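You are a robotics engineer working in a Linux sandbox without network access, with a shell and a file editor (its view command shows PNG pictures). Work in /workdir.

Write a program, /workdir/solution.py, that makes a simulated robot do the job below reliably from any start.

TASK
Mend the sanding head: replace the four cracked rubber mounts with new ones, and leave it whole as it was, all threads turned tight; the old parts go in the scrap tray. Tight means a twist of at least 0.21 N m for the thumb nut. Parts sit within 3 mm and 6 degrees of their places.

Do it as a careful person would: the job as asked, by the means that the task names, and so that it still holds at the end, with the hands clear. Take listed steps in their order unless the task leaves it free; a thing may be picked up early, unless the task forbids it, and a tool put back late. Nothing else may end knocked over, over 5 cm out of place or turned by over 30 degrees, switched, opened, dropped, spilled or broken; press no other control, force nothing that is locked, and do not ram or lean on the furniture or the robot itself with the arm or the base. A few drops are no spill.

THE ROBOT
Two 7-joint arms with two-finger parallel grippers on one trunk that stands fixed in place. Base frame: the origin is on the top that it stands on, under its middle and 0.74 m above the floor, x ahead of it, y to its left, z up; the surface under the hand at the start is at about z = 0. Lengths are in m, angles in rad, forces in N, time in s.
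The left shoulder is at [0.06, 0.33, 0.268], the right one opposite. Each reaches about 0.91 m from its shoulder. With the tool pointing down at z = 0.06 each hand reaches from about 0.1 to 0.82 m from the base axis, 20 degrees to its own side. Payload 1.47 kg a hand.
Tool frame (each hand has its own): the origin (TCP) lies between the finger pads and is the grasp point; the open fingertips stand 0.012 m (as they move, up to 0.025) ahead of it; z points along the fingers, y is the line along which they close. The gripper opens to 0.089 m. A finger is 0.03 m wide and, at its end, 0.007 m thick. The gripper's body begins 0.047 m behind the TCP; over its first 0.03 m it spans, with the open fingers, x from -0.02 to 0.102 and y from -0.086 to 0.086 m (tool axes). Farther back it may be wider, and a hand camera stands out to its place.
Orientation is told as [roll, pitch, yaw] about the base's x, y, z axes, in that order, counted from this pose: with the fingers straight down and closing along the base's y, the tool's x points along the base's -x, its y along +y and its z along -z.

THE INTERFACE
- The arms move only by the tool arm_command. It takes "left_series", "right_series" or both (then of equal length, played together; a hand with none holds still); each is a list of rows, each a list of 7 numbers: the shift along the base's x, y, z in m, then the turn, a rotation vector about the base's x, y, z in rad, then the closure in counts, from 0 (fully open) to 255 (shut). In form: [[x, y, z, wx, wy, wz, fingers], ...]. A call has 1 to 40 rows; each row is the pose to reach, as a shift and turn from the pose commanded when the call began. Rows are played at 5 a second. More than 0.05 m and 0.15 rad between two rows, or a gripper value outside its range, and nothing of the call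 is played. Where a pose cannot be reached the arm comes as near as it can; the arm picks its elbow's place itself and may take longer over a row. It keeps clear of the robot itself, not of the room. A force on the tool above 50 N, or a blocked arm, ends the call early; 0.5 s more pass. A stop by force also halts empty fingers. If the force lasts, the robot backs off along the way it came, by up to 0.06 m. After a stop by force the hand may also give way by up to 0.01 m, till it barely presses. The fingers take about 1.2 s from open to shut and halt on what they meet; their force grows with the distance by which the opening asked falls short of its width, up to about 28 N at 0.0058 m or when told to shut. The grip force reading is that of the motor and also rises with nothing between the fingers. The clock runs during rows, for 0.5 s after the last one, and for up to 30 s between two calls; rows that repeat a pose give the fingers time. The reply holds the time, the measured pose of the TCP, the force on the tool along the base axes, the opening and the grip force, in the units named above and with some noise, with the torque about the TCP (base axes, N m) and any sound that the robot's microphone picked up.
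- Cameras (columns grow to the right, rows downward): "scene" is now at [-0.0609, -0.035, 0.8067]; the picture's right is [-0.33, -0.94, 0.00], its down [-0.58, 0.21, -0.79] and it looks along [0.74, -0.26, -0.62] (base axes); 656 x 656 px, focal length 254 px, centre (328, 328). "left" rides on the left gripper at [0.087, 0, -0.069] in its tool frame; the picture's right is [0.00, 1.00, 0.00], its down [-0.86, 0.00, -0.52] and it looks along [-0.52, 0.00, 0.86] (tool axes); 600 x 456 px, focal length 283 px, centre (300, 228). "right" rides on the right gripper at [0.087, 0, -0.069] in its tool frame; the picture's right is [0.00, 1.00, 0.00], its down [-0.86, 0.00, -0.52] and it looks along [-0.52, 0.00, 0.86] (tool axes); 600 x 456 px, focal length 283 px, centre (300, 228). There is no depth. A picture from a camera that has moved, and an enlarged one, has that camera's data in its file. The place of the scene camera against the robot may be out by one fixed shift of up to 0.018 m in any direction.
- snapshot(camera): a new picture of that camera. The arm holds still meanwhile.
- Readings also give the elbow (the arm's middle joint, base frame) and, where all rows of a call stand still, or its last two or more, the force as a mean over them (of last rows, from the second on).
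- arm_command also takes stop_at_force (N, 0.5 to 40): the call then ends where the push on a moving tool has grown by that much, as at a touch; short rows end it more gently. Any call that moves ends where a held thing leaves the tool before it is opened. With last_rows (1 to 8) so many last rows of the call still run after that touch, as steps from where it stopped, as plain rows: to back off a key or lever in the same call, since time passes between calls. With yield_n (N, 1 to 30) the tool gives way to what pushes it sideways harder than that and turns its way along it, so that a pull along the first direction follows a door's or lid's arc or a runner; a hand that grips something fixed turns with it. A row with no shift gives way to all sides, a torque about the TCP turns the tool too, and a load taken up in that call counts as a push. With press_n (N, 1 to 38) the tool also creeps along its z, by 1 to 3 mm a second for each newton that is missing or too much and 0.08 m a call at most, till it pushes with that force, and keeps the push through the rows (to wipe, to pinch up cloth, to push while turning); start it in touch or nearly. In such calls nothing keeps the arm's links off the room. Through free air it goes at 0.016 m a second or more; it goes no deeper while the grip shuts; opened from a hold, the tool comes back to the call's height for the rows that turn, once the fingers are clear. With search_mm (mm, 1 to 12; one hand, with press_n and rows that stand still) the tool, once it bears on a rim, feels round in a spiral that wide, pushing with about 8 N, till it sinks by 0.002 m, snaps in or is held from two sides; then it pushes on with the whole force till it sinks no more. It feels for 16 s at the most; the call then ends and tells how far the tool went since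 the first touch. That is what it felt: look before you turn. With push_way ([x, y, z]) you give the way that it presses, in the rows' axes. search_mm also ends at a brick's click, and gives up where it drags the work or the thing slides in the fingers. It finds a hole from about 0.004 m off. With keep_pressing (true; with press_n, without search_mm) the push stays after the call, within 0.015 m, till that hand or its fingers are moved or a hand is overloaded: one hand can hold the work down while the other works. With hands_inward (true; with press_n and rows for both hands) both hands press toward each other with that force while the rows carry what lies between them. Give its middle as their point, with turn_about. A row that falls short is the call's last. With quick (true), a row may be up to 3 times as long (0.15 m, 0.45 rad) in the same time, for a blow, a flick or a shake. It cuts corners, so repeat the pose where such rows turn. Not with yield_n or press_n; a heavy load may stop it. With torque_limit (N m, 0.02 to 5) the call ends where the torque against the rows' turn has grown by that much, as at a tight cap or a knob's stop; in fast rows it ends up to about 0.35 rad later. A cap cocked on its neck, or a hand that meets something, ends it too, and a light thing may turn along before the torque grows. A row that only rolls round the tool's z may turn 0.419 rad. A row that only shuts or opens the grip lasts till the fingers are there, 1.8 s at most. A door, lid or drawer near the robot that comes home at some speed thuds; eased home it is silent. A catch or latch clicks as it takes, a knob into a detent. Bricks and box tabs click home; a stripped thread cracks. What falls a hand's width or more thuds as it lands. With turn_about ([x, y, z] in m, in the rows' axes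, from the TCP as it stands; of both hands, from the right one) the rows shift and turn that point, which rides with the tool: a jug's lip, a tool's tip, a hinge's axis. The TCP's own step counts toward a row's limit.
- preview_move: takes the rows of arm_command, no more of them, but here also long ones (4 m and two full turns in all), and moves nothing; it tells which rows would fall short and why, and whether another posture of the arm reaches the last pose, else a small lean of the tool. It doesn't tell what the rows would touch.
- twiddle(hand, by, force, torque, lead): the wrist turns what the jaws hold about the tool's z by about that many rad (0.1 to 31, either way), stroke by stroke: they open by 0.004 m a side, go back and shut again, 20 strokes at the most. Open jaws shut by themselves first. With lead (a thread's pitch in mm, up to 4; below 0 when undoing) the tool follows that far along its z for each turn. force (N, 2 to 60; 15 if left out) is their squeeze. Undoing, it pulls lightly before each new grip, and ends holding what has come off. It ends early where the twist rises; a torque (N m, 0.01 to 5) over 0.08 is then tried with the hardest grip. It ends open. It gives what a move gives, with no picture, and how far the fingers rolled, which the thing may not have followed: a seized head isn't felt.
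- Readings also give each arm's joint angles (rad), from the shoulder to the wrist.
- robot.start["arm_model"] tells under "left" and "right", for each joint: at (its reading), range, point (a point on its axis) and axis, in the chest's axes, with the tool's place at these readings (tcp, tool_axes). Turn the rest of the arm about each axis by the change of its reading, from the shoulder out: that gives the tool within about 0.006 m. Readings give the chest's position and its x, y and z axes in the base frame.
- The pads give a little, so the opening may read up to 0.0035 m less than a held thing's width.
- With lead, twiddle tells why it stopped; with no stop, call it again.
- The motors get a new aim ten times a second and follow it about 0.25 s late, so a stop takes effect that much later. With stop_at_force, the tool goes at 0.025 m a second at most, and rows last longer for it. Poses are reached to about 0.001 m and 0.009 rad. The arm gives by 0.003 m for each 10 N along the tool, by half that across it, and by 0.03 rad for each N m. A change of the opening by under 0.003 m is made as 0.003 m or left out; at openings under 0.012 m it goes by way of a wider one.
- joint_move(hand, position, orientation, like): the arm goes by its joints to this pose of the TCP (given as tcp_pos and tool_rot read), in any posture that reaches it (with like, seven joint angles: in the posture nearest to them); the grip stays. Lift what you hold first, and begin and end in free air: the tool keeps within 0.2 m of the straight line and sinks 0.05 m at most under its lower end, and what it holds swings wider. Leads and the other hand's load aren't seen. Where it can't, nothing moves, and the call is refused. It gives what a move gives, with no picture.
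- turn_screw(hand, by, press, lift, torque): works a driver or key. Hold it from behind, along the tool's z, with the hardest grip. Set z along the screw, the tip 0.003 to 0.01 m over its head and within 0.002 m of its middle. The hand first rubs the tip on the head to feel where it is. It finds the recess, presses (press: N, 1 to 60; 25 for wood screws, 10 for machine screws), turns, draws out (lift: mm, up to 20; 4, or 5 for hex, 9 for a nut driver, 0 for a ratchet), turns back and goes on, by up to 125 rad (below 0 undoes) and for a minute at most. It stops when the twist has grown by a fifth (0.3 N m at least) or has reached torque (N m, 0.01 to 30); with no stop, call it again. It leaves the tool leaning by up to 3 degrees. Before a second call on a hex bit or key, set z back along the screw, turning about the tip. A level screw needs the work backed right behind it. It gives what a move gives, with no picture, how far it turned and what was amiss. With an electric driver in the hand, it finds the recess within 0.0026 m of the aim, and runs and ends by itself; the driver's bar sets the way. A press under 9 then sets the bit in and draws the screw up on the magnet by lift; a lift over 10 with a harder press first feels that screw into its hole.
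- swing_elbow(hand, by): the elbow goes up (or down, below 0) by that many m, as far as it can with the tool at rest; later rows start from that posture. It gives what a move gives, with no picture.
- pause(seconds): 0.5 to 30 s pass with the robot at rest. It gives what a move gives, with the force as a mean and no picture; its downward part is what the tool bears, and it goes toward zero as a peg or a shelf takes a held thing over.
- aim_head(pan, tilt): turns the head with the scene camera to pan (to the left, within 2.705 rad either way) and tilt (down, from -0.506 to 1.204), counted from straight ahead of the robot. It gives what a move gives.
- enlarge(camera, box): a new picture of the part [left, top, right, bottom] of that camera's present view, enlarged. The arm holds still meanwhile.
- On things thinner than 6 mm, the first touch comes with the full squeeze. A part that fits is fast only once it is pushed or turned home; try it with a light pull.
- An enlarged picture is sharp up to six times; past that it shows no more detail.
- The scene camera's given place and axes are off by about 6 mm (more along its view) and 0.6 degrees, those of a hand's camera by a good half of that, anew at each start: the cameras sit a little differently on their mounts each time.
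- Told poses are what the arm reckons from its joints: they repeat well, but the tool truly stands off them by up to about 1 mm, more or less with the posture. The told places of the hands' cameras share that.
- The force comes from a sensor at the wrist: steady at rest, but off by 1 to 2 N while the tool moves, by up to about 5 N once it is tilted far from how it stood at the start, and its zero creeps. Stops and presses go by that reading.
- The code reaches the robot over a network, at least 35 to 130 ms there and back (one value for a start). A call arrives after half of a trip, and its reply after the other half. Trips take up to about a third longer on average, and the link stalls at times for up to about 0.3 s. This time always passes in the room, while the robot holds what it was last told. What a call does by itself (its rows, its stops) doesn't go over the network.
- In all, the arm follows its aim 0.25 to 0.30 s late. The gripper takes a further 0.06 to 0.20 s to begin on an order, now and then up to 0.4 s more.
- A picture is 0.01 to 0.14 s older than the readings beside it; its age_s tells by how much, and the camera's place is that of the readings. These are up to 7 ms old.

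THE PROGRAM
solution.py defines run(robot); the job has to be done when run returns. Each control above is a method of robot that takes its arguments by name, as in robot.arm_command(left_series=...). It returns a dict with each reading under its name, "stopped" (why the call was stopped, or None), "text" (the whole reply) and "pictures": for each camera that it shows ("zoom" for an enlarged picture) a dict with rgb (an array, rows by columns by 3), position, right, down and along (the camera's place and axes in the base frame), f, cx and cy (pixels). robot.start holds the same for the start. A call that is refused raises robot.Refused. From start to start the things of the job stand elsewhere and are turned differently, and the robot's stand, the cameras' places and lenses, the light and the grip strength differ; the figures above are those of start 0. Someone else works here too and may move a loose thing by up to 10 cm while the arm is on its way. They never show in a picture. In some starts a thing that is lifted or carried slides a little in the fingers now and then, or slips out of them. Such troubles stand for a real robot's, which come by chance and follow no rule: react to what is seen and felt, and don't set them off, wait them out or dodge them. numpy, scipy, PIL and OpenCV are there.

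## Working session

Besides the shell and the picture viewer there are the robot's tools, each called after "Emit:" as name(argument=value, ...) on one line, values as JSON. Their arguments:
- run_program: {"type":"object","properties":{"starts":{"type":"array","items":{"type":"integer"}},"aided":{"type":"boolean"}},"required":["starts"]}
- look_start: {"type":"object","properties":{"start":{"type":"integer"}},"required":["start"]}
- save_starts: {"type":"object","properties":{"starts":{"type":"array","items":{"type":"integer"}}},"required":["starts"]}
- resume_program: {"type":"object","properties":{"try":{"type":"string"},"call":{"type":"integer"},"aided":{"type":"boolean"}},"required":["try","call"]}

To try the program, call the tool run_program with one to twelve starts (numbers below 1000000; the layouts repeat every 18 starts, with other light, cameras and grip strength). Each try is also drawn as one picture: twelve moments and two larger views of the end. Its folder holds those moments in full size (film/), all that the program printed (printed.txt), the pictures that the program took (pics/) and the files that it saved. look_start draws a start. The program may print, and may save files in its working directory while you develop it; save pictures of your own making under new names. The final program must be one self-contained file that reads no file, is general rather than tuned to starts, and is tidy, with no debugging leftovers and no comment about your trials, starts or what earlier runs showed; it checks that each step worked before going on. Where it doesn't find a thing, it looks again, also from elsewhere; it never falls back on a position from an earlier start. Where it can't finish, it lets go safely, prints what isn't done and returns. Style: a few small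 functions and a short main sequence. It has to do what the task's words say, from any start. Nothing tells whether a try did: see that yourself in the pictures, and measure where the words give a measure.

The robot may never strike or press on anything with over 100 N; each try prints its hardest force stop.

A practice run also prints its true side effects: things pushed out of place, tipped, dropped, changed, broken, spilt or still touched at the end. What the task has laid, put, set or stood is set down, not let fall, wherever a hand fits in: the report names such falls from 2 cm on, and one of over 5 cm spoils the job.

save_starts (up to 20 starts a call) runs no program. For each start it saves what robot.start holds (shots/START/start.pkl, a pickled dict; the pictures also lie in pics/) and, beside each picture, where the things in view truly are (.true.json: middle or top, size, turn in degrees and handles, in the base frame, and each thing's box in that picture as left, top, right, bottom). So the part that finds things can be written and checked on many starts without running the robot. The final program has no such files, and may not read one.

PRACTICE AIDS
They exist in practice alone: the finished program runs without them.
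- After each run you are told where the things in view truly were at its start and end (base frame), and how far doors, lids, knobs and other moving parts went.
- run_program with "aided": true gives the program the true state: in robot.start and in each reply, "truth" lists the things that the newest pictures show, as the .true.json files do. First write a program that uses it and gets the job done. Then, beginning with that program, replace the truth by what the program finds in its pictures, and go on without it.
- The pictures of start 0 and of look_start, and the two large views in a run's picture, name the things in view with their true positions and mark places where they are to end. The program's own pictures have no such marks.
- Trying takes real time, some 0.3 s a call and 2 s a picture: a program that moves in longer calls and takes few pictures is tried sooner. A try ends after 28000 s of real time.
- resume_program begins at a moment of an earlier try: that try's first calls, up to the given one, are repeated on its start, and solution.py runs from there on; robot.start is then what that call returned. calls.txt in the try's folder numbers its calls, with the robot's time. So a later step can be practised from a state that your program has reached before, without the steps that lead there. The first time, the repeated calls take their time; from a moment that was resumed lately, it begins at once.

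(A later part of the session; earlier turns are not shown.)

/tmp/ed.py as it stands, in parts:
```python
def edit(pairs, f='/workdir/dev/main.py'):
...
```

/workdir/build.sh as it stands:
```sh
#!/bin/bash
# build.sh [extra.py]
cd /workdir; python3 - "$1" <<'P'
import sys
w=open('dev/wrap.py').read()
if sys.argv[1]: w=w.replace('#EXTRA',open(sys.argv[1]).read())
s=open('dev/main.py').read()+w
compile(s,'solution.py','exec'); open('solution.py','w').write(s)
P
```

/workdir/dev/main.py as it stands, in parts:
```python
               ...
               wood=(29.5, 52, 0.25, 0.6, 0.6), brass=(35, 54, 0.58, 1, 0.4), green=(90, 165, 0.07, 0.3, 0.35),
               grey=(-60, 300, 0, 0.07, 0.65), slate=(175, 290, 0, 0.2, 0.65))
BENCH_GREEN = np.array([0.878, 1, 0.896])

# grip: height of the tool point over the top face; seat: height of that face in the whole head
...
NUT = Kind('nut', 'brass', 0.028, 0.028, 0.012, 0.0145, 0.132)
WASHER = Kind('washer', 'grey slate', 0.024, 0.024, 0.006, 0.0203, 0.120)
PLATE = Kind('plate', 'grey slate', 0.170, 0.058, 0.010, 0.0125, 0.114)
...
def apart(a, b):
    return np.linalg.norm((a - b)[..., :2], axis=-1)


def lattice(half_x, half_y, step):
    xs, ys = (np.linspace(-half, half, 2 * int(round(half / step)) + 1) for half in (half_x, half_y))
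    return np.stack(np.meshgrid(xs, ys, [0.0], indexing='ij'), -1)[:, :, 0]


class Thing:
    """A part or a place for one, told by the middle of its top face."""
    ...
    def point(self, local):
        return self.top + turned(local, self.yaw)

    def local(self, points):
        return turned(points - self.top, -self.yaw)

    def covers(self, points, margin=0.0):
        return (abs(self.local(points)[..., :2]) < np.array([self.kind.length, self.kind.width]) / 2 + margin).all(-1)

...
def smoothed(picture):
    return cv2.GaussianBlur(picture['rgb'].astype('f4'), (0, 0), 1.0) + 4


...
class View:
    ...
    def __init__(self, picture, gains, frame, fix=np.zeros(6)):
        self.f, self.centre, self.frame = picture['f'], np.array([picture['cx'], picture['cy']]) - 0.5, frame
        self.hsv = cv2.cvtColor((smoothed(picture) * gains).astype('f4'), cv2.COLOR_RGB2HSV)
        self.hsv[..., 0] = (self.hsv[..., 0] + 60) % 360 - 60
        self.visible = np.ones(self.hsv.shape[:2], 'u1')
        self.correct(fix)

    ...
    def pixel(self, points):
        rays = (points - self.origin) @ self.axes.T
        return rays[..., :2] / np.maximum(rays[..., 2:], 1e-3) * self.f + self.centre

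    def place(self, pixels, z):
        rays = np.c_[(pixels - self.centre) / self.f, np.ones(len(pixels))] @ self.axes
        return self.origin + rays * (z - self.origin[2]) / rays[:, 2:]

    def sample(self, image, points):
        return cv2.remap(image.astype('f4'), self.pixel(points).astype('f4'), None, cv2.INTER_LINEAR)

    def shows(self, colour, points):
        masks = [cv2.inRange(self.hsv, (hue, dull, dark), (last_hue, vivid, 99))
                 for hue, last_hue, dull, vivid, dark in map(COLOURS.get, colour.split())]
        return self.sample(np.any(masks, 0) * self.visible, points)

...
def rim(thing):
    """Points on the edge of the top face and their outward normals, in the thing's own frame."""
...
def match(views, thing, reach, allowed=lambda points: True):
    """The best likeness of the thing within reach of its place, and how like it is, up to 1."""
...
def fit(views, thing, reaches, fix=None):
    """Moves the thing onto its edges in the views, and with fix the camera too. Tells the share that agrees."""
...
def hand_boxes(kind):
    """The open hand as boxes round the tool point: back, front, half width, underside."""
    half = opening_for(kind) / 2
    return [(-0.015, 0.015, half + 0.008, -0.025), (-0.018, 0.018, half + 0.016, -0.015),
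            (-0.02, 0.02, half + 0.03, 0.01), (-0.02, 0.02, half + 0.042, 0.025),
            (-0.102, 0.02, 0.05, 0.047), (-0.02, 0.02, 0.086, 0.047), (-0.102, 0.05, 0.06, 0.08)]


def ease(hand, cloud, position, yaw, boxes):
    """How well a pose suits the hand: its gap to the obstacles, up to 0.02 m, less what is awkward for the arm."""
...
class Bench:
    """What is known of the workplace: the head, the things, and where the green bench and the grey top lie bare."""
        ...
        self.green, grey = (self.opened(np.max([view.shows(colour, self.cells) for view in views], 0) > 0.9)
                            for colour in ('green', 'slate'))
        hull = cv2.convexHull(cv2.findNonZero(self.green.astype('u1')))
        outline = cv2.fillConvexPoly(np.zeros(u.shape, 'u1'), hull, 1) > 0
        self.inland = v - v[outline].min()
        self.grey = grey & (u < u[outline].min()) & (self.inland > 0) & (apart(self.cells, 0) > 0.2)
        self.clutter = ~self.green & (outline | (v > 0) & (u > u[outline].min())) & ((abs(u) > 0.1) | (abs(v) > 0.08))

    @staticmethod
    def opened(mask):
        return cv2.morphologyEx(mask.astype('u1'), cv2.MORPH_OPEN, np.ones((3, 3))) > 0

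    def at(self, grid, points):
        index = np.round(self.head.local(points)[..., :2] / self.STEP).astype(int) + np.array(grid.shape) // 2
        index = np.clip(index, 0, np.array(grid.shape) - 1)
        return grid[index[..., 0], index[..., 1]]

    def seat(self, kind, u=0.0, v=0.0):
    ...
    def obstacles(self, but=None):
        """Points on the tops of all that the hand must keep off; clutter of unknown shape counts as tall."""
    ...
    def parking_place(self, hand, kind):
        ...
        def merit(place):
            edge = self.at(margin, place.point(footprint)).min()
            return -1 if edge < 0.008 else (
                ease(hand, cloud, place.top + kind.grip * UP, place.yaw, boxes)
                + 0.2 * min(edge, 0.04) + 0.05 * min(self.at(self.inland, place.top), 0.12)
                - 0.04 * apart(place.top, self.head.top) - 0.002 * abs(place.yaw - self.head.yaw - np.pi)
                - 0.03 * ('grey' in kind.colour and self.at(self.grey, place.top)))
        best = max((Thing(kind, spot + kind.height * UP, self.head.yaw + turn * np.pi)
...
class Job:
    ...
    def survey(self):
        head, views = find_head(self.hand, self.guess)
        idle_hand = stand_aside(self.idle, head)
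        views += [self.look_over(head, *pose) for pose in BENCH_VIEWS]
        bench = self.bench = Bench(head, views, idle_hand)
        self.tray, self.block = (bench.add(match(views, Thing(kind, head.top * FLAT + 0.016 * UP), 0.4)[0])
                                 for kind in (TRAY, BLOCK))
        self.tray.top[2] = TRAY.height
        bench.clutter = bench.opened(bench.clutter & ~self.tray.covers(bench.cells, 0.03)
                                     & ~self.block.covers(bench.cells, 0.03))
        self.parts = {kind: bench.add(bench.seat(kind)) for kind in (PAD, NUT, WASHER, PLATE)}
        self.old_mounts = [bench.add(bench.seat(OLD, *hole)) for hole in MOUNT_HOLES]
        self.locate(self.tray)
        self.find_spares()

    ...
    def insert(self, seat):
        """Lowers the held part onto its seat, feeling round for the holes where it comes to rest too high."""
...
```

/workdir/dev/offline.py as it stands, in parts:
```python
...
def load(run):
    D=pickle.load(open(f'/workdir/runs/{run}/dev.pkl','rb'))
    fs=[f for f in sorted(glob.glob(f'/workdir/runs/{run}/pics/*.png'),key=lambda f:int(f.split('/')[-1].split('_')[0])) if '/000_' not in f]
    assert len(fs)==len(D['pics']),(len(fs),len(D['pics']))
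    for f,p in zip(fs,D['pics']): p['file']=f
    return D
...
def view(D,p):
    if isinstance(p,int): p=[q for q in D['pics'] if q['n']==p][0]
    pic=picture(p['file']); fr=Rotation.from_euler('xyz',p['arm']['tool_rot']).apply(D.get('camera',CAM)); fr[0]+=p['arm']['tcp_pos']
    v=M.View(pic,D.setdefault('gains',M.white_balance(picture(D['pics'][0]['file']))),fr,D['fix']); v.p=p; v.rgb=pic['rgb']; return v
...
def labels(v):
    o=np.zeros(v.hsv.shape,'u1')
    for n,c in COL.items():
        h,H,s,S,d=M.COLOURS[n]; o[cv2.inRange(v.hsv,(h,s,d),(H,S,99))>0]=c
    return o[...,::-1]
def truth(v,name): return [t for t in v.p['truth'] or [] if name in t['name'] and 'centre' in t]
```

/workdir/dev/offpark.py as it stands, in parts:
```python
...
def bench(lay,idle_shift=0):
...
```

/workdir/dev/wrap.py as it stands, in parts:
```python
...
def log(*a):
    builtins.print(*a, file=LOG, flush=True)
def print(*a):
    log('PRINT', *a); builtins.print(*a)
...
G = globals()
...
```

```bash
cd /workdir && cat dev/wrap.py dev/offline.py dev/offpark.py dev/ed.py ev.py; cat /tmp/tw.py
```

```text
# ======== development wrapper
import builtins, pickle, traceback, time as _time
np.set_printoptions(precision=4, suppress=True, linewidth=200)
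LOG = open('log.txt', 'w')
TRUTH, DEV = {}, {}
def log(*a):
    builtins.print(*a, file=LOG, flush=True)
def print(*a):
    log('PRINT', *a); builtins.print(*a)
def _short(t):
    return f"{t['name'][:9]} {t['centre']} y{t['yaw']} t{t['tilt']}"
class Cap(BaseException):
    pass
class Spy:
    def __init__(s, robot):
        s._r = robot; s.start = robot.start; s.Refused = robot.Refused; s.n = 0; s.seen = set(); s.last = None; s.pics = []; s.t0 = _time.time(); s.tries = 0
    def __getattr__(s, name):
        f = getattr(s._r, name)
        def call(**kw):
            s.tries += 1
            if s.tries > 1100 or _time.time() - s.t0 > 2700: raise Cap
            try: r = f(**kw)
            except s.Refused as e:
                log('REFUSED', name, e); raise
            s.n += 1
            if name == "preview_move": log(f"  {s.n} preview", r["text"][:150].replace("\n", " ")); return r
            side = next((k[:-7] for k in kw if k.endswith('_series')), kw.get('hand', DEV['job'].hand.side if name == 'pause' else None))
            opts = {k: v for k, v in kw.items() if not k.endswith('_series') and k not in ('hand', 'like', 'position', 'orientation', 'seconds')}
            if side:
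                extra = [l[:170] for l in r['text'].split('\n') if not l.startswith(('time', 'left_', 'right_', 'chest', 'head pan', 'hardest press', 'stops so far')) and 'joints allow' not in l]
                g = lambda k: np.array(r[side + '_' + k]); s.last = {k: r[side + '_' + k] for k in ('tcp_pos', 'tool_rot', 'width')}
                log(f"  {s.n} {name[:7]} t={r['time']} p={g('tcp_pos')} r={g('tool_rot')} F={g('ft_force')} w={g('width')} q={g('joint angles').round(2)}", opts or '', extra or '')
                if name == 'twiddle' and 'keys' not in DEV: DEV['keys'] = 1; log('      T keys', list(r))
            else:
                log(f"  {s.n} {name}")
                h = DEV['job'].hand
                s.pics.append(dict(n=s.n, arm=s.last, truth=r.get('truth'), fix=h.fix.copy(), held=h.held.kind.name if h.held else None))
            if r.get('truth') is not None:
                TRUTH['now'] = [t for t in r['truth'] if 'centre' in t and any(k in t['name'] for k in ('pad', 'nut', 'washer', 'mount', 'tray', 'block')) and 'walnut' not in t['name']]
                new = [_short(t) for t in TRUTH['now'] if _short(t) not in s.seen]
                s.seen.update(new)
                if new: log('      T', '; '.join(new))
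            return r
        return call
NAMES = {'pad': 'sanding pad', 'plate': 'pad plate', 'washer': 'washer', 'nut': 'nut', 'old mount': 'cracked', 'new mount': 'new rubber', 'tray': 'tray', 'block': 'block'}
def _err(thing):
    c = [t for t in TRUTH.get('now', []) if NAMES[thing.kind.name] in t['name']]
    if not c: return 'no truth'
    t = min(c, key=lambda t: np.linalg.norm(np.array(t['centre'][:2]) - thing.top[:2]))
    return f"err {((thing.top[:2] - t['centre'][:2]) * 1e3).round(1)} yaw {np.degrees(wrapped(thing.yaw - np.radians(t['yaw']), np.pi / 2)) * (not thing.round):.1f} tilt {t['tilt']}"
def _hook(owner, name, before=None, after=None):
    f = owner[name] if isinstance(owner, dict) else getattr(owner, name)
    def g(*a, **k):
        memo = before(*a, **k) if before else None
        try: r = f(*a, **k)
        except Unfinished as e:
            if not getattr(e, 'told', 0): e.told = 1; log('RAISE', type(e).__name__, e, 'in', name)
            raise
        if after: after(r, memo, *a, **k)
        return r
    g.__name__ = name
    if isinstance(owner, dict): owner[name] = g
    else: setattr(owner, name, g)
G = globals()
_hook(Job, '__init__', before=lambda s, robot: DEV.update(job=s))
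_hook(G, 'match', after=lambda r, m, *a, **k: DEV.update(score=r[1]))
_hook(G, 'fit', after=lambda r, m, *a, **k: DEV.update(share=r))
_hook(G, 'find_head', after=lambda r, m, hand, guess: log('head', r[0].top, round(np.degrees(r[0].yaw), 2), _err(r[0]), 'share %.2f' % DEV['share'], 'fix', hand.fix, 'guess off %.3f' % apart(guess.top, r[0].top)))
_hook(Job, 'spot', before=lambda s, t, *a: t.top.copy(), after=lambda r, m, s, t, *a: log('spot' if r else 'NOSPOT', t.kind.name, 'score %.2f share %.2f' % (DEV['score'], DEV['share']), _err(t), 'moved %.1f' % (1e3 * apart(m, t.top))))
_hook(Job, 'search', before=lambda s, t: log('SEARCH', t.kind.name), after=lambda r, m, s, t: log('FOUND', t.kind.name, t.top, _err(t)))
_hook(Job, 'find_spares', after=lambda r, m, s: log('spares', len(s.spare_mounts)))
_hook(Job, 'pick', before=lambda s, t: log('pick', t.kind.name))
_hook(Job, 'insert', before=lambda s, t: log('insert', t.kind.name))
_hook(Job, 'set_down', before=lambda s, t: log('set_down', t.kind.name))
_hook(Job, 'transfer')
_hook(G, 'fit', after=lambda r, m, views, t, *a, **k: DEV.update(fitted=t))
_hook(Job, 'check_grip', after=lambda r, m, s, t: log('grip', t.kind.name, 'score %.2f share %.2f' % (DEV['score'], DEV['share']), _err(DEV['fitted']), 'off %.1f' % (1e3 * apart(DEV['fitted'].top, s.hand.position))))
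_hook(Job, 'release', before=lambda s, p: log('release', p.kind.name, 'dz %.1f' % (1e3 * (s.hand.position[2] - p.top[2] - p.kind.grip))))
_hook(Job, 'sits_home', after=lambda r, m, s, seat: log('home' if r else 'NOTHOME', seat.kind.name, 'dz %.1f' % (1e3 * (s.hand.position[2] - seat.top[2] - FINGERTIP - STUD * (seat.kind.name == 'new mount')))))
_hook(Bench, 'parking_place', after=lambda r, m, s, hand, kind: (log('park', kind.name, s.head.local(r.top)[:2], round(np.degrees(r.yaw - s.head.yaw)), 'r %.2f' % apart(r.top, hand.shoulder)), dev_map(s, r)))
def dev_map(bench, extra):
    im = np.dstack([bench.grey * 120, bench.green * 160 + bench.grey * 80, bench.grey * 120]).astype('u1')
    bench.things.append(extra); c = bench.obstacles(); bench.things.pop(); i = np.round(bench.head.local(c)[:, :2] / bench.STEP).astype(int) + np.array(im.shape[:2]) // 2
    ok = (i >= 0).all(1) & (i < im.shape[:2]).all(1); im[i[ok, 0], i[ok, 1]] = np.c_[255 - np.minimum(c[ok, 2], .27) * 900, 0 * c[ok, 2], 255 + 0 * c[ok, 2]]
    cv2.imwrite('map.png', cv2.resize(im.transpose(1, 0, 2)[::-1], None, fx=2, fy=2, interpolation=0))
#EXTRA
_run = run
def run(robot):
    spy = DEV['spy'] = Spy(robot)
    try: _run(spy); spy.snapshot(camera=DEV['job'].hand.side)
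    except (Exception, Cap): log('CRASH', traceback.format_exc()); builtins.print(traceback.format_exc()[-300:])
    j = DEV['job']
    pickle.dump(dict(pics=spy.pics, head=(j.bench.head.top, j.bench.head.yaw) if j.bench else None, gains=j.hand.gains, fix=j.hand.fix, camera=j.hand.camera), open('dev.pkl', 'wb'))
    log('END calls', spy.n, 'real', round(_time.time() - spy.t0))
import sys,pickle,glob,json,re,cv2,numpy as np
np.set_printoptions(precision=2,suppress=True,linewidth=200)
def load(run):
    D=pickle.load(open(f'/workdir/runs/{run}/dev.pkl','rb'))
    fs=[f for f in sorted(glob.glob(f'/workdir/runs/{run}/pics/*.png'),key=lambda f:int(f.split('/')[-1].split('_')[0])) if '/000_' not in f]
    assert len(fs)==len(D['pics']),(len(fs),len(D['pics']))
    for f,p in zip(fs,D['pics']): p['file']=f
    return D
def picture(f):
    j=json.load(open(f[:-4]+'.json')); j['rgb']=cv2.imread(f)[...,::-1].copy()
    return j
sys.path.insert(0,'/workdir/dev')
import main as M
from scipy.spatial.transform import Rotation
def view(D,p):
    if isinstance(p,int): p=[q for q in D['pics'] if q['n']==p][0]
    pic=picture(p['file']); fr=Rotation.from_euler('xyz',p['arm']['tool_rot']).apply(D.get('camera',CAM)); fr[0]+=p['arm']['tcp_pos']
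    v=M.View(pic,D.setdefault('gains',M.white_balance(picture(D['pics'][0]['file']))),fr,D['fix']); v.p=p; v.rgb=pic['rgb']; return v
CAM=np.array([[-0.087,0,0.0693],[0,1,0],[0.856,0,0.517],[0.517,0,-0.856]])
COL=dict(green=(0,110,0),grey=(200,200,200),slate=(150,150,190),salmon=(250,150,140),red=(255,0,0),wood=(220,190,90),rubber=(255,120,0),brass=(255,255,0))
def labels(v):
    o=np.zeros(v.hsv.shape,'u1')
    for n,c in COL.items():
        h,H,s,S,d=M.COLOURS[n]; o[cv2.inRange(v.hsv,(h,s,d),(H,S,99))>0]=c
    return o[...,::-1]
def truth(v,name): return [t for t in v.p['truth'] or [] if name in t['name'] and 'centre' in t]
import sys; sys.path.insert(0,'/workdir/dev')
from offline import *
RUNS={0:'018_start18',1:'018_start37',2:'018_start20',3:'017_start21',4:'018_start22',5:'018_start23',6:'017_start24',7:'017_start25',8:'017_start26',9:'018_start27',10:'017_start28',11:'018_start29',12:'018_start30',13:'018_start31',14:'018_start32',15:'017_start33',16:'018_start34',17:'017_start35'}
class H(M.Hand):
    def __init__(s,side): s.side=side; s.mirror=1 if side=='left' else -1; s.shoulder=np.array([.06,.33*s.mirror,0]); s.angles=np.zeros(3); s.by_wall=side=='left'
def parts(lay):
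    D=load(RUNS[lay]); head=M.Thing(M.PAD,*D['head']); views=[]
    for p in D['pics']:
        if 'zoom' in p['file']: break
        views.append(view(D,p))
    S=pickle.load(open(f'/workdir/shots/{lay}/start.pkl','rb')); side='left' if head.top[1]>0 else 'right'
    idle=np.array(S[('right' if side=='left' else 'left')+'_tcp_pos']); u,v,z=head.local(idle)
    if v<0: idle=head.point([u-.05,min(v,-.45),z])
    T={}
    for p in D['pics'][:12]:
        for t in p['truth']:
            if 'centre' in t: T.setdefault(t['name'],t)
    return D,head,views,side,idle,T
def bench(lay,idle_shift=0):
    D,head,views,side,idle,T=parts(lay)
    b=M.Bench(head,views,idle)
    tr=b.add(M.Thing(M.TRAY,[*T['scrap tray']['centre'][:2],.03],np.radians(T['scrap tray']['yaw'])))
    bl=b.add(M.Thing(M.BLOCK,[*T['spares block']['centre'][:2],.016],np.radians(T['spares block']['yaw']+90)))
    b.clutter=b.opened(b.clutter&~tr.covers(b.cells,.03)&~bl.covers(b.cells,.03))
    for k in (M.PAD,M.NUT,M.WASHER,M.PLATE): b.add(b.seat(k))
    for x in (-.0675,-.0225,.0225,.0675): b.add(M.Thing(M.NEW,bl.point([x,-.02,.024])))
    return b,H(side),tr,bl
def draw(b,hand):
    im=np.dstack([b.grey*120,b.green*160+b.grey*80,b.grey*120]).astype('u1')
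    c=b.obstacles(); i=np.round(b.head.local(c)[:,:2]/b.STEP).astype(int)+np.array(im.shape[:2])//2
    ok=(i>=0).all(1)&(i<im.shape[:2]).all(1); im[i[ok,0],i[ok,1]]=np.c_[255-np.minimum(c[ok,2],.27)*900,0*c[ok,2],255+0*c[ok,2]]
    r=M.apart(b.cells,hand.shoulder); im[(abs(r-.26)<.003)|(abs(r-.43)<.003)]=255
    return im.transpose(1,0,2)[::-1][10:135,:190]
if __name__=='__main__':
    ims=[]
    for lay in map(int,sys.argv[1].split(',')):
        b,hand,tr,bl=bench(lay); out=[]
        for k in [getattr(M,n) for n in sys.argv[2].split(',')]:
            try: p=b.add(b.parking_place(hand,k)); out.append(f"{k.name} {b.head.local(p.top)[:2]} {np.degrees(p.yaw-b.head.yaw):.0f} r{M.apart(p.top,hand.shoulder):.2f}")
            except M.Unfinished: out.append(k.name+' NONE')
        print(lay,hand.side,'; '.join(out)); im=cv2.resize(draw(b,hand),None,fx=1.7,fy=1.7,interpolation=cv2.INTER_AREA); cv2.putText(im,str(lay),(3,15),0,.5,(0,255,255)); ims.append(im)
    while len(ims)%4: ims.append(ims[0]*0)
    cv2.imwrite('/tmp/m.png',np.vstack([np.hstack(ims[i:i+4]) for i in range(0,len(ims),4)]))
def edit(pairs, f='/workdir/dev/main.py'):
    s = open(f).read()
    for a, b in pairs:
        if isinstance(a, tuple):
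            i = s.index(a[0]); j = s.index(a[1], i); s = s[:i] + b + s[j:]
        else:
            assert s.count(a) >= 1, a
            s = s.replace(a, b)
    open(f, 'w').write(s)
"""ev.py runprefix [-v]: unusual events per run"""
import sys,re,glob,numpy as np
verbose='-v' in sys.argv
for d in sorted((d for a in sys.argv[1].split(',') for d in glob.glob(f'runs/{a}*')),key=lambda d:(d[5:8],int(d.split('start')[1]))):
    out=[]; n='0'; searches=0; errs=[]; homes=[]; step=''; t=''
    for l in open(d+'/log.txt'):
        l=l.rstrip()
        if l.startswith('      T'): continue
        m=re.match(r'  (\d+) ',l)
        if m:
            n=m.group(1); searches+='search_mm' in l
            mm=re.search(r't=(\S+)',l); t=mm.group(1) if mm else t
            m=re.search(r'\[["\'].*\]$',l)
            if not m: continue
            msgs=[x[:110] for x in eval(m.group(0)) if not re.search('changed by as much|fingers rolled|strokes|heard: (pop|snap)$|went since|it sank|come off its|torque asked for|elbow',x)]
            if msgs: out.append(f"{n} [{step}] "+re.search(r'w=\S+',l).group(0)+' '+'; '.join(msgs))
            continue
        w=l.split() or ['']
        if w[0] in ('pick','insert','set_down'): step=l; continue
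        if w[0] in('spot','head'):
            m=re.search(r'err \[([^\]]*)\]',l); e=np.linalg.norm(np.array(m.group(1).split(),float)) if m else 0; errs.append(e)
            m=re.search(r'moved (\S+)',l); sc=re.search(r'score (\S+)',l); sh=re.search(r'share (\S+)',l)
            if e<2.0 and (not m or float(m.group(1))<(25 if int(n)<50 else 9 if 'new' in l else 4)) and (not sc or float(sc.group(1))>0.55) and float(sh.group(1))>0.55 and not verbose: continue
        elif w[0]=='release':
            if abs(float(w[-1]))<(2.2 if w[1]!='nut' else 4.5) and not verbose: continue
        elif w[0]=='home':
            homes.append(float(w[-1]))
            if abs(homes[-1])<1.6 and not verbose: continue
        elif w[0] in('spares','park') and not verbose: continue
        elif w[0]=='END': out.insert(0,l+f' t={t} searches {searches} homes {len(homes)} err mean %.1f'%np.mean(errs or [0])); continue
        out.append(f'{n} '+l[:150])
    print('==',d[5:],*out[:1]); 
    for o in out[1:int(sys.argv[2]) if len(sys.argv)>2 and sys.argv[2].isdigit() else 12]: print('   ',o)
import re,sys,glob,numpy as np
sys.path.insert(0,'/workdir')
from fk import fk,uvz
for d in sorted(glob.glob('runs/'+sys.argv[1]+'*')):
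    left=int(d.split('start')[1])%18 not in (0,4,5,8,11,13,16,17); side='left' if left else 'right'; m_=1 if left else -1
    out=[];prev=None
    for l in open(d+'/log.txt'):
        m=re.search(r'q=\[([^\]]*)\]',l)
        if not m: continue
        q=np.array(m.group(1).split(),float); P,A,c=fk(side,q); sh=np.array([.06,.33*m_,0])
        dd=P[7]-sh; b=np.arctan2(dd[1],dd[0]); e=P[3]-sh; lean=-m_*(-np.sin(b)*e[0]+np.cos(b)*e[1])
        w=l.split()
        if w[1] in('twiddle','joint_m','swing_e'): out.append(f"{w[0]}{w[1][0]}:{prev:.2f}>{lean:.2f}" if prev is not None else w[0]+w[1][0])
        prev=lean
    print(d[5:],side,' '.join(out))
```

```bash
cd /workdir && ./build.sh && time python3 dev/offpark.py 0,1,2,3,4,5,6,7,8,9,10,11,12,13,14,15,16,17 PLATE,WASHER,PAD,NUT
```

```text
0 right plate [ 0.   -0.14] 180 r0.40; washer [ 0.14 -0.11] 180 r0.53; pad [-0.31  0.03] 270 r0.30; nut [-0.13 -0.12] 180 r0.28
1 left plate [ 0.02 -0.16] 180 r0.55; washer [-0.12 -0.17] 180 r0.48; pad [-0.37 -0.13] 180 r0.35; nut [-0.18 -0.17] 180 r0.45
2 left plate [ 0.08 -0.15] 180 r0.59; washer [0.05 0.14] 180 r0.43; pad [-0.09  0.16] 180 r0.30; nut [-0.3  -0.11] 180 r0.35
3 left plate [ 0.   -0.15] 180 r0.53; washer [ 0.14 -0.13] 180 r0.62; pad [-0.37 -0.13] 180 r0.36; nut [-0.3  -0.03] 180 r0.26
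4 right plate [0.14 0.12] 180 r0.64; washer [-0.15  0.11] 180 r0.43; pad [-0.01 -0.15] 180 r0.38; nut [-0.3   0.03] 180 r0.30
5 right plate [ 0.02 -0.15] 180 r0.41; washer [ 0.15 -0.14] 180 r0.54; pad [-0.36  0.03] 153 r0.29; nut [-0.12 -0.18] 180 r0.27
6 left plate [0.17 0.08] 90 r0.57; washer [-0.03 -0.14] 180 r0.51; pad [-0.36 -0.13] 180 r0.36; nut [-0.07 -0.15] 180 r0.48
7 left plate [ 0.02 -0.14] 180 r0.54; washer [ 0.15 -0.11] 180 r0.63; pad [-0.06  0.14] 180 r0.33; nut [-0.3  -0.11] 180 r0.35
8 right plate [ 0.17 -0.09] 90 r0.62; washer [-0.09 -0.19] 180 r0.35; pad [-0.37  0.05] 180 r0.31; nut [-0.28 -0.05] 180 r0.25
9 left plate [ 0.02 -0.14] 180 r0.54; washer [ 0.15 -0.12] 180 r0.63; pad [-0.36 -0.11] 180 r0.34; nut [ 0.17 -0.18] 90 r0.68
10 left plate [ 0.02 -0.16] 180 r0.55; washer [0.17 0.08] 90 r0.56; pad [-0.37 -0.13] 180 r0.36; nut [ 0.17 -0.18] 270 r0.68
11 right plate [-0.03 -0.15] 180 r0.37; washer [ 0.12 -0.17] 180 r0.51; pad [-0.34 -0.01] 180 r0.25; nut [0.17 0.08] 90 r0.64
12 left plate [0.14 0.12] 180 r0.52; washer [ 0.01 -0.1 ] 90 r0.50; pad [-0.06  0.14] 180 r0.33; nut [-0.06 -0.14] 180 r0.49
13 right plate [ 0.01 -0.15] 180 r0.35; washer [ 0.14 -0.16] 180 r0.48; pad [-0.31 -0.01] 270 r0.24; nut [-0.39  0.02] 180 r0.28
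14 left plate [ 0.02 -0.15] 180 r0.54; washer [ 0.15 -0.14] 180 r0.65; pad [-0.37 -0.13] 180 r0.36; nut [0.17 0.09] 90 r0.56
15 left plate NONE; washer [ 0.  -0.1] 90 r0.50; pad [-0.37 -0.13] 180 r0.36; nut [ 0.05 -0.16] 207 r0.57
16 right plate [-0.04 -0.15] 180 r0.35; washer [0.17 0.08] 90 r0.64; pad [-0.34 -0.01] 207 r0.25; nut [ 0.09 -0.17] 180 r0.48
17 right plate [ 0.01 -0.18] 180 r0.39; washer [ 0.01 -0.1 ] 90 r0.41; pad [-0.37  0.11] 180 r0.37; nut [0.15 0.09] 180 r0.64
real	0m23.570s
user	0m23.624s
sys	0m0.145s
```

View /tmp/m.png

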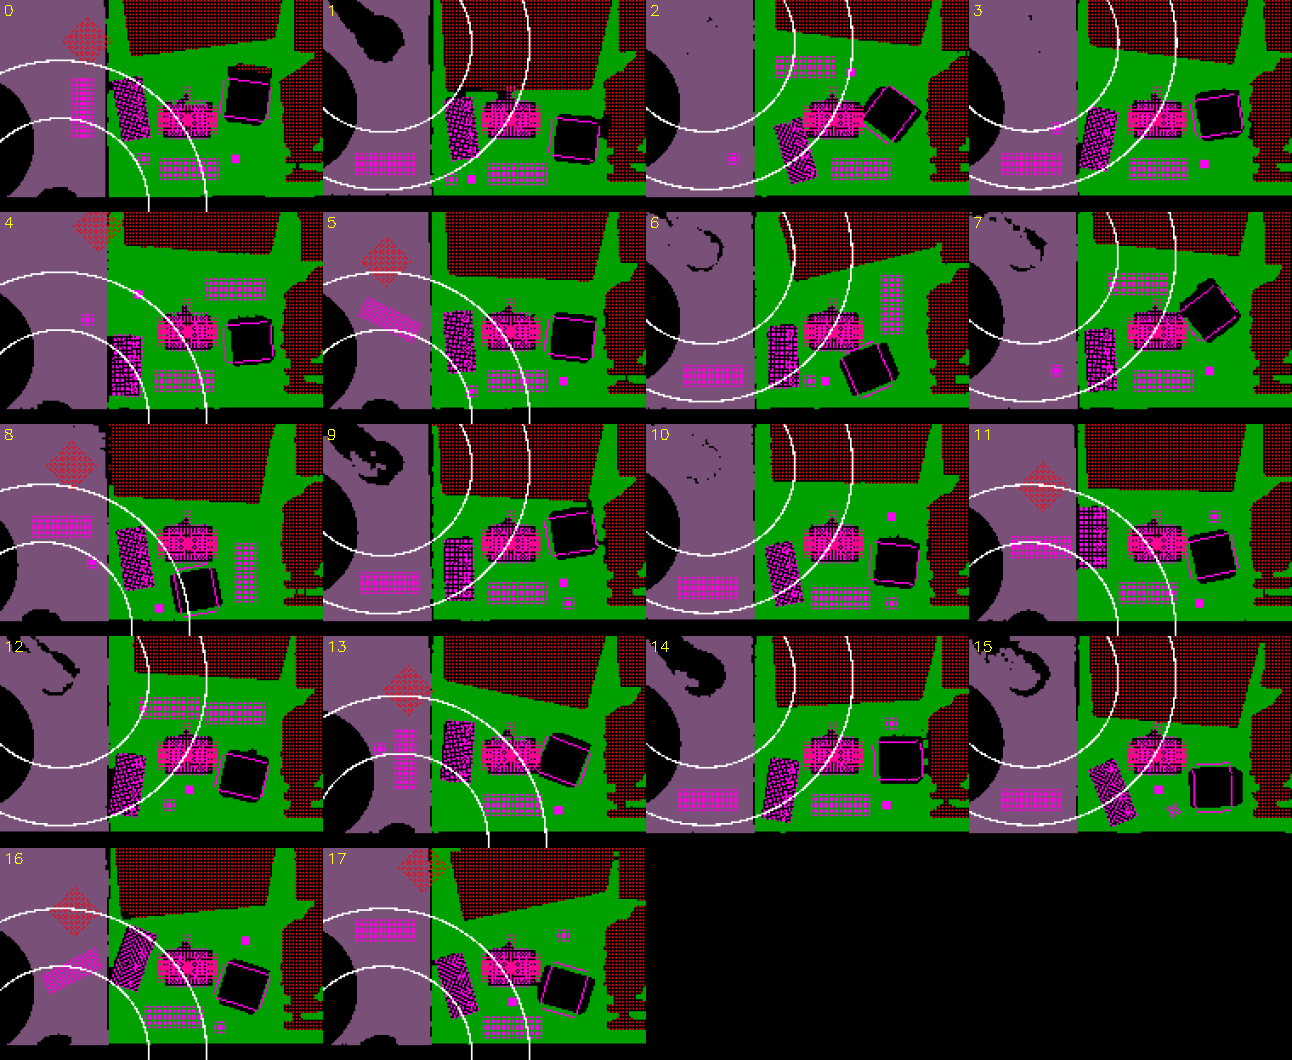

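```bash
cd /workdir && cat > /tmp/p15.py <<'E'
import sys; sys.path.insert(0,'/workdir/dev')
from offpark import *
for lay in map(int,sys.argv[1].split(',')):
    b,hand,tr,bl=bench(lay); kind=M.PLATE
    free = ~np.any([t.covers(b.cells) for t in b.things if t.loose], 0)
    margin=b.STEP*cv2.distanceTransform((b.green&free).astype('u1'),cv2.DIST_L2,3)
    spots=b.cells[::2,::2][(margin>0.04)[::2,::2]]
    cloud,fp=b.obstacles(),M.lattice(kind.length/2,kind.width/2,.01)
    boxes=M.hand_boxes(kind)+[(-kind.length/2,kind.length/2,kind.width/2,-.1)]
    res=[]
    for s in spots:
        for turn in np.arange(0,2,.125):
            p=M.Thing(kind,s+kind.height*M.UP,b.head.yaw+turn*np.pi)
            e=b.at(margin,p.point(fp)).min()
            if e>=.005: res.append((M.ease(hand,cloud,p.top+kind.grip*M.UP,p.yaw,boxes),e,*b.head.local(s)[:2],turn,M.apart(s,hand.shoulder)))
    res.sort(reverse=True); np.set_printoptions(precision=3); print(lay,len(res)); print(np.array(res[:40:2]))
E
python3 /tmp/p15.py 15
```

```text
15 12
[[-0.016  0.01   0.18   0.02   1.     0.591]
 [-0.02   0.01   0.18   0.04   1.     0.584]
 [-0.02   0.01   0.17   0.04   1.     0.575]
 [-1.016  0.01   0.18   0.02   0.     0.591]
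 [-1.02   0.01   0.18   0.04   0.     0.584]
 [-1.02   0.01   0.17   0.04   0.     0.575]]
```

```bash
cd /workdir && cat > /tmp/sg.py <<'E'
import sys; sys.path.insert(0,'/workdir/dev')
from offline import *
import glob
for d in sorted(glob.glob('/workdir/runs/01[78]_*')):
    run=d.split('/')[-1]
    try: D=load(run)
    except Exception as e: print(run,e); continue
    if not D['head']: continue
    head=M.Thing(M.PAD,*D['head']); G=[];P=[];W=[];GR=[]
    for p in D['pics']:
        if not p['truth'] or not p['arm']: continue
        v=view(D,p)
        def val(pts):
            px=v.pixel(pts); ok=(px>3).all(-1)&(px<np.array(v.hsv.shape[1::-1])-3).all(-1)
            if ok.sum()<4: return None
            px=px[ok].astype(int); return np.median(v.hsv[px[:,1],px[:,0]],0)
        if 'zoom' not in p['file']:
            pts=head.point(M.lattice(.04,.08,.01)+[-.32,-.08,-.141]).reshape(-1,3); x=val(pts)
            if x is not None: G.append(x)
        for t in truth(v,'pad plate'):
            if t['centre'][2]<.02 and not p['held']:
                th=M.Thing(M.PLATE,[*t['centre'][:2],.01],np.radians(t['yaw'])); x=val(th.point(M.lattice(.025,.025,.005)).reshape(-1,3))
                if x is not None and 'zoom' in p['file'] and M.apart(v.place(np.array([[300,228.]]),.01)[0],th.top)<.03: P.append(x)
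        for t in truth(v,'washer'):
            if t['centre'][2]<.02 and not p['held']:
                th=M.Thing(M.WASHER,[*t['centre'][:2],.006]); x=val(th.point(M.rim(th)[0]*.75))
                if x is not None and 'zoom' in p['file'] and M.apart(v.place(np.array([[300,228.]]),.01)[0],th.top)<.02: W.append(x)
    f=lambda A:' '.join('%.0f/%.2f/%.2f'%tuple(a) for a in A[:4])
    print(run,'grey',f(G),'| plate',f(P),'| washer',f(W))
E
python3 /tmp/sg.py
```

```text
017_start18 grey 216/0.04/1.38 216/0.05/1.38 217/0.04/1.44 216/0.04/1.39 | plate  | washer 
017_start19 grey 231/0.03/1.46 232/0.03/1.54 232/0.03/1.48 232/0.04/1.34 | plate  | washer 49/0.02/1.70
017_start20 grey 229/0.05/1.57 231/0.05/1.51 231/0.05/1.63 229/0.05/1.61 | plate  | washer 214/0.01/1.99
017_start21 grey 230/0.06/1.60 230/0.06/1.83 230/0.06/1.73 229/0.06/1.73 | plate  | washer 
017_start22 grey 224/0.04/1.58 224/0.04/1.58 224/0.04/1.59 225/0.04/1.56 | plate  | washer 
017_start24 grey 230/0.04/1.49 231/0.04/1.49 232/0.04/1.39 230/0.04/1.35 | plate  | washer 107/0.00/1.65
017_start25 grey 228/0.04/1.55 228/0.04/1.61 228/0.04/1.54 229/0.04/1.42 | plate  | washer 160/0.00/1.95
017_start26 grey 206/0.05/1.39 207/0.06/1.58 205/0.05/1.31 205/0.05/1.40 | plate  | washer 151/0.02/1.64
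017_start28 grey 230/0.05/1.55 230/0.05/1.56 231/0.05/1.60 231/0.05/1.46 | plate  | washer 214/0.01/1.87
017_start31 grey 221/0.04/1.30 221/0.04/1.16 221/0.04/1.34 220/0.05/1.33 | plate  | washer 
017_start33 grey 224/0.04/1.45 225/0.04/1.46 226/0.04/1.34 225/0.04/1.45 | plate  | washer 
017_start35 grey 220/0.05/1.51 220/0.05/1.37 219/0.05/1.38 220/0.05/1.20 | plate  | washer 144/0.01/1.75
018_start18 grey 216/0.04/1.38 216/0.05/1.45 216/0.04/1.43 215/0.04/1.32 | plate  | washer 89/0.02/1.91
018_start20 grey 229/0.05/1.57 231/0.05/1.51 231/0.05/1.63 229/0.05/1.61 | plate  | washer 25/0.01/1.73
018_start22 grey 223/0.04/1.58 224/0.04/1.53 224/0.04/1.57 225/0.04/1.55 | plate  | washer 152/0.01/1.82
018_start23 grey 221/0.04/1.43 220/0.04/1.49 220/0.04/1.39 219/0.04/1.37 | plate  | washer 131/0.01/2.21
018_start27 grey 223/0.03/1.42 223/0.03/1.22 224/0.03/1.31 223/0.03/1.36 | plate  | washer 
018_start29 grey 212/0.05/1.50 213/0.05/1.40 212/0.05/1.64 212/0.05/1.67 | plate  | washer 
018_start30 grey 231/0.05/1.54 232/0.05/1.50 231/0.05/1.48 230/0.05/1.29 | plate  | washer 
018_start31 grey 221/0.04/1.30 222/0.04/1.16 222/0.04/1.34 221/0.05/1.32 | plate  | washer 
018_start32 grey 225/0.05/1.41 226/0.05/1.45 226/0.04/1.34 225/0.05/1.36 | plate  | washer 62/0.01/2.00
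018_start34 grey 218/0.05/1.40 218/0.05/1.38 217/0.05/1.23 216/0.05/1.28 | plate  | washer 
018_start36 grey 219/0.04/1.34 218/0.04/1.32 218/0.04/1.22 218/0.04/1.33 | plate  | washer 151/0.01/1.86
018_start37 grey 230/0.04/1.47 229/0.04/1.19 230/0.04/1.27 228/0.04/1.21 | plate  | washer 53/0.02/1.44
```

```bash
cd /workdir && grep -h "      T" runs/018_start18/log.txt | head -3 | cut -c1-700; sed -i "s/M.apart(v.place(np.array(\[\[300,228.\]\]),.01)\[0\],th.top)<.03/True/" /tmp/sg.py; python3 /tmp/sg.py | cut -d'|' -f2 | head -30
```

```text
      T new rubbe [0.39, -0.343, 0.028] y-35.0 t0; new rubbe [0.416, -0.307, 0.028] y-35.0 t0; new rubbe [0.442, -0.27, 0.028] y-35.0 t0; new rubbe [0.469, -0.233, 0.028] y-35.0 t0; pad plate [0.506, -0.414, 0.109] y-45.0 t0; sanding p [0.506, -0.414, 0.124] y-45.0 t0; cracked r [0.449, -0.383, 0.092] y-45.0 t0; cracked r [0.474, -0.357, 0.092] y-45.0 t0; cracked r [0.537, -0.47, 0.092] y-45.0 t0; spares bl [0.413, -0.277, 0.008] y-35.0 t0; scrap tra [0.667, -0.493, 0.015] y127.0 t0
      T cracked r [0.562, -0.445, 0.092] y-45.0 t0
      T sanding p [0.506, -0.413, 0.135] y-45.0 t0
 plate  
 plate 50/0.01/2.01 
 plate 226/0.16/2.85 226/0.16/2.85 226/0.16/2.85 226/0.16/2.84 
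 plate  
 plate  
 plate 198/0.01/1.62 
 plate 222/0.13/2.49 
 plate 158/0.02/1.79 
 plate 225/0.10/2.75 225/0.10/3.03 225/0.10/2.95 225/0.10/2.98 
 plate  
 plate  
 plate 175/0.01/2.05 
 plate 101/0.01/2.25 
 plate 226/0.16/2.72 226/0.16/2.77 226/0.16/2.84 218/0.03/2.28 
 plate 196/0.02/2.25 199/0.02/2.16 198/0.02/2.22 
 plate 162/0.01/1.99 
 plate  
 plate  
 plate  
 plate  
 plate 216/0.08/2.67 92/0.01/2.05 91/0.01/2.18 88/0.01/2.01 
 plate  
 plate 190/0.02/2.19 
 plate 61/0.01/1.70 
```

```bash
cd /workdir && cat > /tmp/sg2.py <<'E'
import sys; sys.path.insert(0,'/workdir/dev')
from offline import *
import glob
np.set_printoptions(precision=3)
for d in sorted(glob.glob('/workdir/runs/01[78]_*')):
    run=d.split('/')[-1]; D=load(run)
    if not D['head']: continue
    head=M.Thing(M.PAD,*D['head']); G=[];P=[]
    for p in D['pics']:
        if not p['truth'] or not p['arm']: continue
        v=view(D,p); rgb=M.smoothed(dict(rgb=v.rgb))*D['gains']; ch=np.log(rgb[...,2]/rgb[...,0])
        def val(pts):
            px=v.pixel(pts); ok=(px>3).all(-1)&(px<np.array(v.hsv.shape[1::-1])-3).all(-1)
            if ok.sum()<30: return None
            px=px[ok].astype(int); c=ch[px[:,1],px[:,0]]; m=np.median(c); return m,1.48*np.median(abs(c-m)),np.median(v.rgb[px[:,1],px[:,0]].max(1))
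        if 'zoom' not in p['file']:
            x=val(head.point(M.lattice(.04,.08,.005)+[-.32,-.08,-.141]).reshape(-1,3))
            if x is not None: G.append(x)
        for t in truth(v,'pad plate'):
            if t['centre'][2]<.02 and not p['held'] and 'zoom' in p['file']:
                th=M.Thing(M.PLATE,[*t['centre'][:2],.01],np.radians(t['yaw'])); x=val(th.point(M.lattice(.025,.025,.002)).reshape(-1,3))
                if x is not None: P.append(x)
    f=lambda A:' '.join('%.3f±%.3f(%d)'%tuple(a) for a in A[:3])
    print(run,'grey',f(G),'| plate',f(P[-2:]))
E
python3 /tmp/sg2.py
```

```text
017_start18 grey 0.045±0.006(136) 0.047±0.004(136) 0.045±0.005(143) | plate 
017_start19 grey 0.034±0.005(140) 0.035±0.005(149) 0.035±0.005(143) | plate -0.013±0.005(201)
017_start20 grey 0.054±0.007(156) 0.056±0.005(150) 0.054±0.005(162) | plate 0.176±0.003(254) 0.030±0.015(231)
017_start21 grey 0.060±0.006(152) 0.064±0.004(174) 0.063±0.005(165) | plate 
017_start22 grey 0.044±0.006(140) 0.044±0.006(140) 0.043±0.007(141) | plate 
017_start24 grey 0.043±0.006(148) 0.044±0.005(147) 0.041±0.006(138) | plate 0.003±0.004(168)
017_start25 grey 0.044±0.006(171) 0.045±0.006(178) 0.044±0.005(170) | plate 0.141±0.011(255)
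017_start26 grey 0.057±0.007(140) 0.059±0.005(159) 0.056±0.007(132) | plate 0.015±0.005(188)
017_start28 grey 0.045±0.009(132) 0.047±0.008(133) 0.045±0.007(137) | plate 0.107±0.008(244) 0.015±0.005(180)
017_start31 grey 0.042±0.005(110) 0.042±0.006(98) 0.044±0.005(114) | plate 
017_start33 grey 0.043±0.007(139) 0.042±0.006(140) 0.040±0.007(128) | plate 
017_start35 grey 0.046±0.005(136) 0.046±0.005(123) 0.046±0.005(124) | plate 0.011±0.004(191)
018_start18 grey 0.045±0.006(136) 0.046±0.005(143) 0.045±0.005(142) | plate -0.004±0.004(232)
018_start20 grey 0.054±0.007(156) 0.056±0.005(150) 0.054±0.006(162) | plate 0.175±0.002(255) 0.030±0.014(235)
018_start22 grey 0.045±0.006(140) 0.045±0.006(136) 0.043±0.007(141) | plate 0.017±0.005(198) 0.018±0.004(204)
018_start23 grey 0.043±0.004(121) 0.044±0.004(126) 0.043±0.004(117) | plate 0.009±0.002(175)
018_start27 grey 0.034±0.005(153) 0.035±0.006(131) 0.034±0.005(140) | plate 
018_start29 grey 0.048±0.004(142) 0.050±0.004(132) 0.049±0.005(155) | plate 
018_start30 grey 0.050±0.005(159) 0.053±0.005(154) 0.052±0.005(152) | plate 
018_start31 grey 0.042±0.005(111) 0.042±0.006(98) 0.043±0.005(115) | plate 
018_start32 grey 0.044±0.006(136) 0.046±0.005(141) 0.045±0.005(130) | plate -0.004±0.003(224) -0.005±0.003(205)
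018_start34 grey 0.052±0.004(172) 0.053±0.004(170) 0.050±0.006(152) | plate 
018_start36 grey 0.045±0.006(127) 0.046±0.006(124) 0.042±0.007(116) | plate 0.023±0.011(214)
018_start37 grey 0.037±0.005(170) 0.039±0.004(137) 0.038±0.004(147) | plate -0.011±0.003(200)
```

```bash
cd /workdir && cp dev/main.py dev/main_v3.py && python3 - <<'E'
import sys; sys.path.insert(0,'dev')
from ed import edit
edit([
("""               grey=(-60, 300, 0, 0.07, 0.65), slate=(175, 290, 0, 0.2, 0.65))
BENCH_GREEN = np.array([0.878, 1, 0.896])
""","""               slate=(175, 290, 0, 0.2, 0.65), neutral=(-60, 300, 0, 0.024, 0.65), warm=(-60, 185, 0, 0.07, 0.65),
               glare=(-60, 300, 0, 0.2, 1.95))
STEEL = 'neutral warm glare'
BENCH_GREEN, TOP_GREY = np.array([0.878, 1, 0.896]), np.array([0.987, 1, 1.033])
"""),
("'grey slate'","STEEL"),
("""        self.hsv = cv2.cvtColor((smoothed(picture) * gains).astype('f4'), cv2.COLOR_RGB2HSV)
""","""        self.rgb = (smoothed(picture) * gains).astype('f4')
        self.hsv = cv2.cvtColor(self.rgb, cv2.COLOR_RGB2HSV)
"""),
("""    @staticmethod
    def opened(mask):""","""    def tint(self, views):
        \"\"\"The gains that give the grey top its true, faintly blue colour, by which it differs from steel.\"\"\"
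        colours = np.vstack([view.sample(view.rgb, self.cells)[self.grey & (view.shows('slate', self.cells) > 0.9)]
                             for view in views])
        return TOP_GREY / np.median(colours / colours[:, 1:2], 0) if len(colours) > 100 else 1

    @staticmethod
    def opened(mask):"""),
("""        bench = self.bench = Bench(head, views, idle_hand)
""","""        bench = self.bench = Bench(head, views, idle_hand)
        self.hand.gains *= bench.tint(views)
"""),
("- 0.03 * ('grey' in kind.colour and self.at(self.grey, place.top)))","- 0.01 * (kind.colour == STEEL and self.at(self.grey, place.top)))"),
])
E
sed -i "s/grey=(200,200,200),slate=(150,150,190),/slate=(120,120,190),neutral=(200,200,200),warm=(200,220,200),glare=(255,255,255),/; s/v.p=p; v.rgb=pic\['rgb'\]/v.p=p; v.raw=pic['rgb']/" dev/offline.py
cat > /tmp/sg3.py <<'E'
import sys; sys.path.insert(0,'/workdir/dev')
from offline import *
import glob
np.set_printoptions(precision=3)
ims=[]
for d in sorted(glob.glob('/workdir/runs/01[78]_*')):
    run=d.split('/')[-1]; D=load(run)
    if not D['head']: continue
    head=M.Thing(M.PAD,*D['head']); views=[]
    for p in D['pics']:
        if 'zoom' in p['file']: break
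        views.append(view(D,p))
    b=M.Bench(head,views,np.zeros(3)); t=b.tint(views); D['gains']=D['gains']*t; out=[]
    views=[view(D,v.p) for v in views]
    fp=[v.shows(M.STEEL,b.cells)[b.grey&(v.shows('slate',b.cells)>.9)] for v in views]; out.append('fp %.3f'%np.concatenate(fp).mean())
    for p in D['pics']:
        if not p['truth'] or not p['arm'] or p['held'] or 'zoom' not in p['file']: continue
        v=view(D,p); c=v.place(np.array([[300,228.]]),.01)[0]
        for k,n in((M.PLATE,'pad plate'),(M.WASHER,'washer')):
            for tr in truth(v,n):
                if tr['centre'][2]<.02 and M.apart(c,np.array(tr['centre']))<.06 and (v.f>700)==(k is M.WASHER) and (k is M.WASHER or not any('wood'==0 for _ in [0])):
                    th=M.Thing(k,[*tr['centre'][:2],k.height],np.radians(tr['yaw'])); f,s=M.match([v],th,.03); sh=M.fit([v],f,(.004,.0015))
                    out.append(f"{k.name} {s:.2f} {sh:.2f} {1e3*M.apart(f.top,th.top):.1f}")
    print(run,t,*out,sep=' | ')
E
python3 /tmp/sg3.py
```

```text
017_start18 | [1.004 1.    1.009] | fp 0.016
017_start19 | [0.992 1.    1.003] | fp 0.033 | plate 0.80 0.86 0.3 | washer 0.75 1.00 1.3
017_start20 | [0.994 1.    0.994] | fp 0.150 | plate 0.86 0.98 1.0 | washer 0.78 1.00 1.0
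017_start21 | [0.996 1.    0.99 ] | fp 0.166
017_start22 | [0.999 1.    1.001] | fp 0.008
017_start24 | [0.992 1.    0.998] | fp 0.124 | plate 0.87 0.88 1.5 | washer 0.77 1.00 1.1
017_start25 | [0.994 1.    0.999] | fp 0.106 | plate 0.81 0.82 1.7 | washer 0.75 1.00 0.9
017_start26 | [1.019 1.    1.012] | fp 0.015 | plate 0.85 0.86 0.4 | washer 0.80 1.00 0.2
017_start28 | [0.992 1.    0.998] | fp 0.144 | plate 0.80 0.77 1.0 | washer 0.78 0.98 0.6
017_start31 | [1.001 1.    1.004] | fp 0.005
017_start33 | [0.997 1.    1.003] | fp 0.115
017_start35 | [1.002 1.    1.004] | fp 0.008 | plate 0.82 0.85 1.1 | washer 0.77 1.00 0.7
018_start18 | [1.004 1.    1.009] | fp 0.016 | plate 0.80 0.48 0.7 | washer 0.77 1.00 1.2
018_start20 | [0.994 1.    0.994] | fp 0.149 | plate 0.84 0.98 0.5 | washer 0.75 1.00 1.0
018_start22 | [0.999 1.    1.001] | fp 0.007 | plate 0.85 0.83 1.6 | plate 0.86 0.52 2.8 | plate 0.86 0.44 2.8 | washer 0.76 1.00 1.8
018_start23 | [1.002 1.    1.006] | fp 0.004 | plate 0.82 1.00 0.8 | washer 0.78 1.00 0.5
018_start27 | [0.997 1.    1.007] | fp 0.071
018_start29 | [1.01 1.   1.01] | fp 0.008
018_start30 | [0.992 1.    0.995] | fp 0.103
018_start31 | [1.001 1.    1.004] | fp 0.005
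018_start32 | [0.998 1.    0.999] | fp 0.065 | plate 0.83 0.86 0.6 | plate 0.87 0.54 0.3 | plate 0.86 0.52 0.4 | washer 0.77 1.00 0.9
018_start34 | [1.006 1.    1.007] | fp 0.013
018_start36 | [1.002 1.    1.007] | fp 0.005 | plate 0.83 0.86 0.8 | washer 0.80 1.00 0.3
018_start37 | [0.994 1.    1.003] | fp 0.056 | plate 0.86 1.00 1.0 | washer 0.76 1.00 0.7
```

```bash
cd /workdir && cat > /tmp/sg4.py <<'E'
import sys; sys.path.insert(0,'/workdir/dev')
from offline import *
rows=[]
for run in ('017_start21','018_start20','017_start28'):
    D=load(run); head=M.Thing(M.PAD,*D['head']); views=[]
    for p in D['pics']:
        if 'zoom' in p['file']: break
        views.append(view(D,p))
    b=M.Bench(head,views,np.zeros(3)); D['gains']=D['gains']*b.tint(views); views=[view(D,v.p) for v in views]
    fp=[v.shows(M.STEEL,b.cells)[b.grey&(v.shows('slate',b.cells)>.9)].sum() for v in views]; 
    for i in np.argsort(fp)[-2:]:
        v=views[i]; rows.append(cv2.resize(np.hstack([v.raw[...,::-1],labels(v)]),None,fx=.55,fy=.55,interpolation=cv2.INTER_AREA))
cv2.imwrite('/tmp/m.png',np.vstack([np.hstack(rows[i:i+2]) for i in range(0,6,2)]))
E
python3 /tmp/sg4.py
```

```text
(no output)
```

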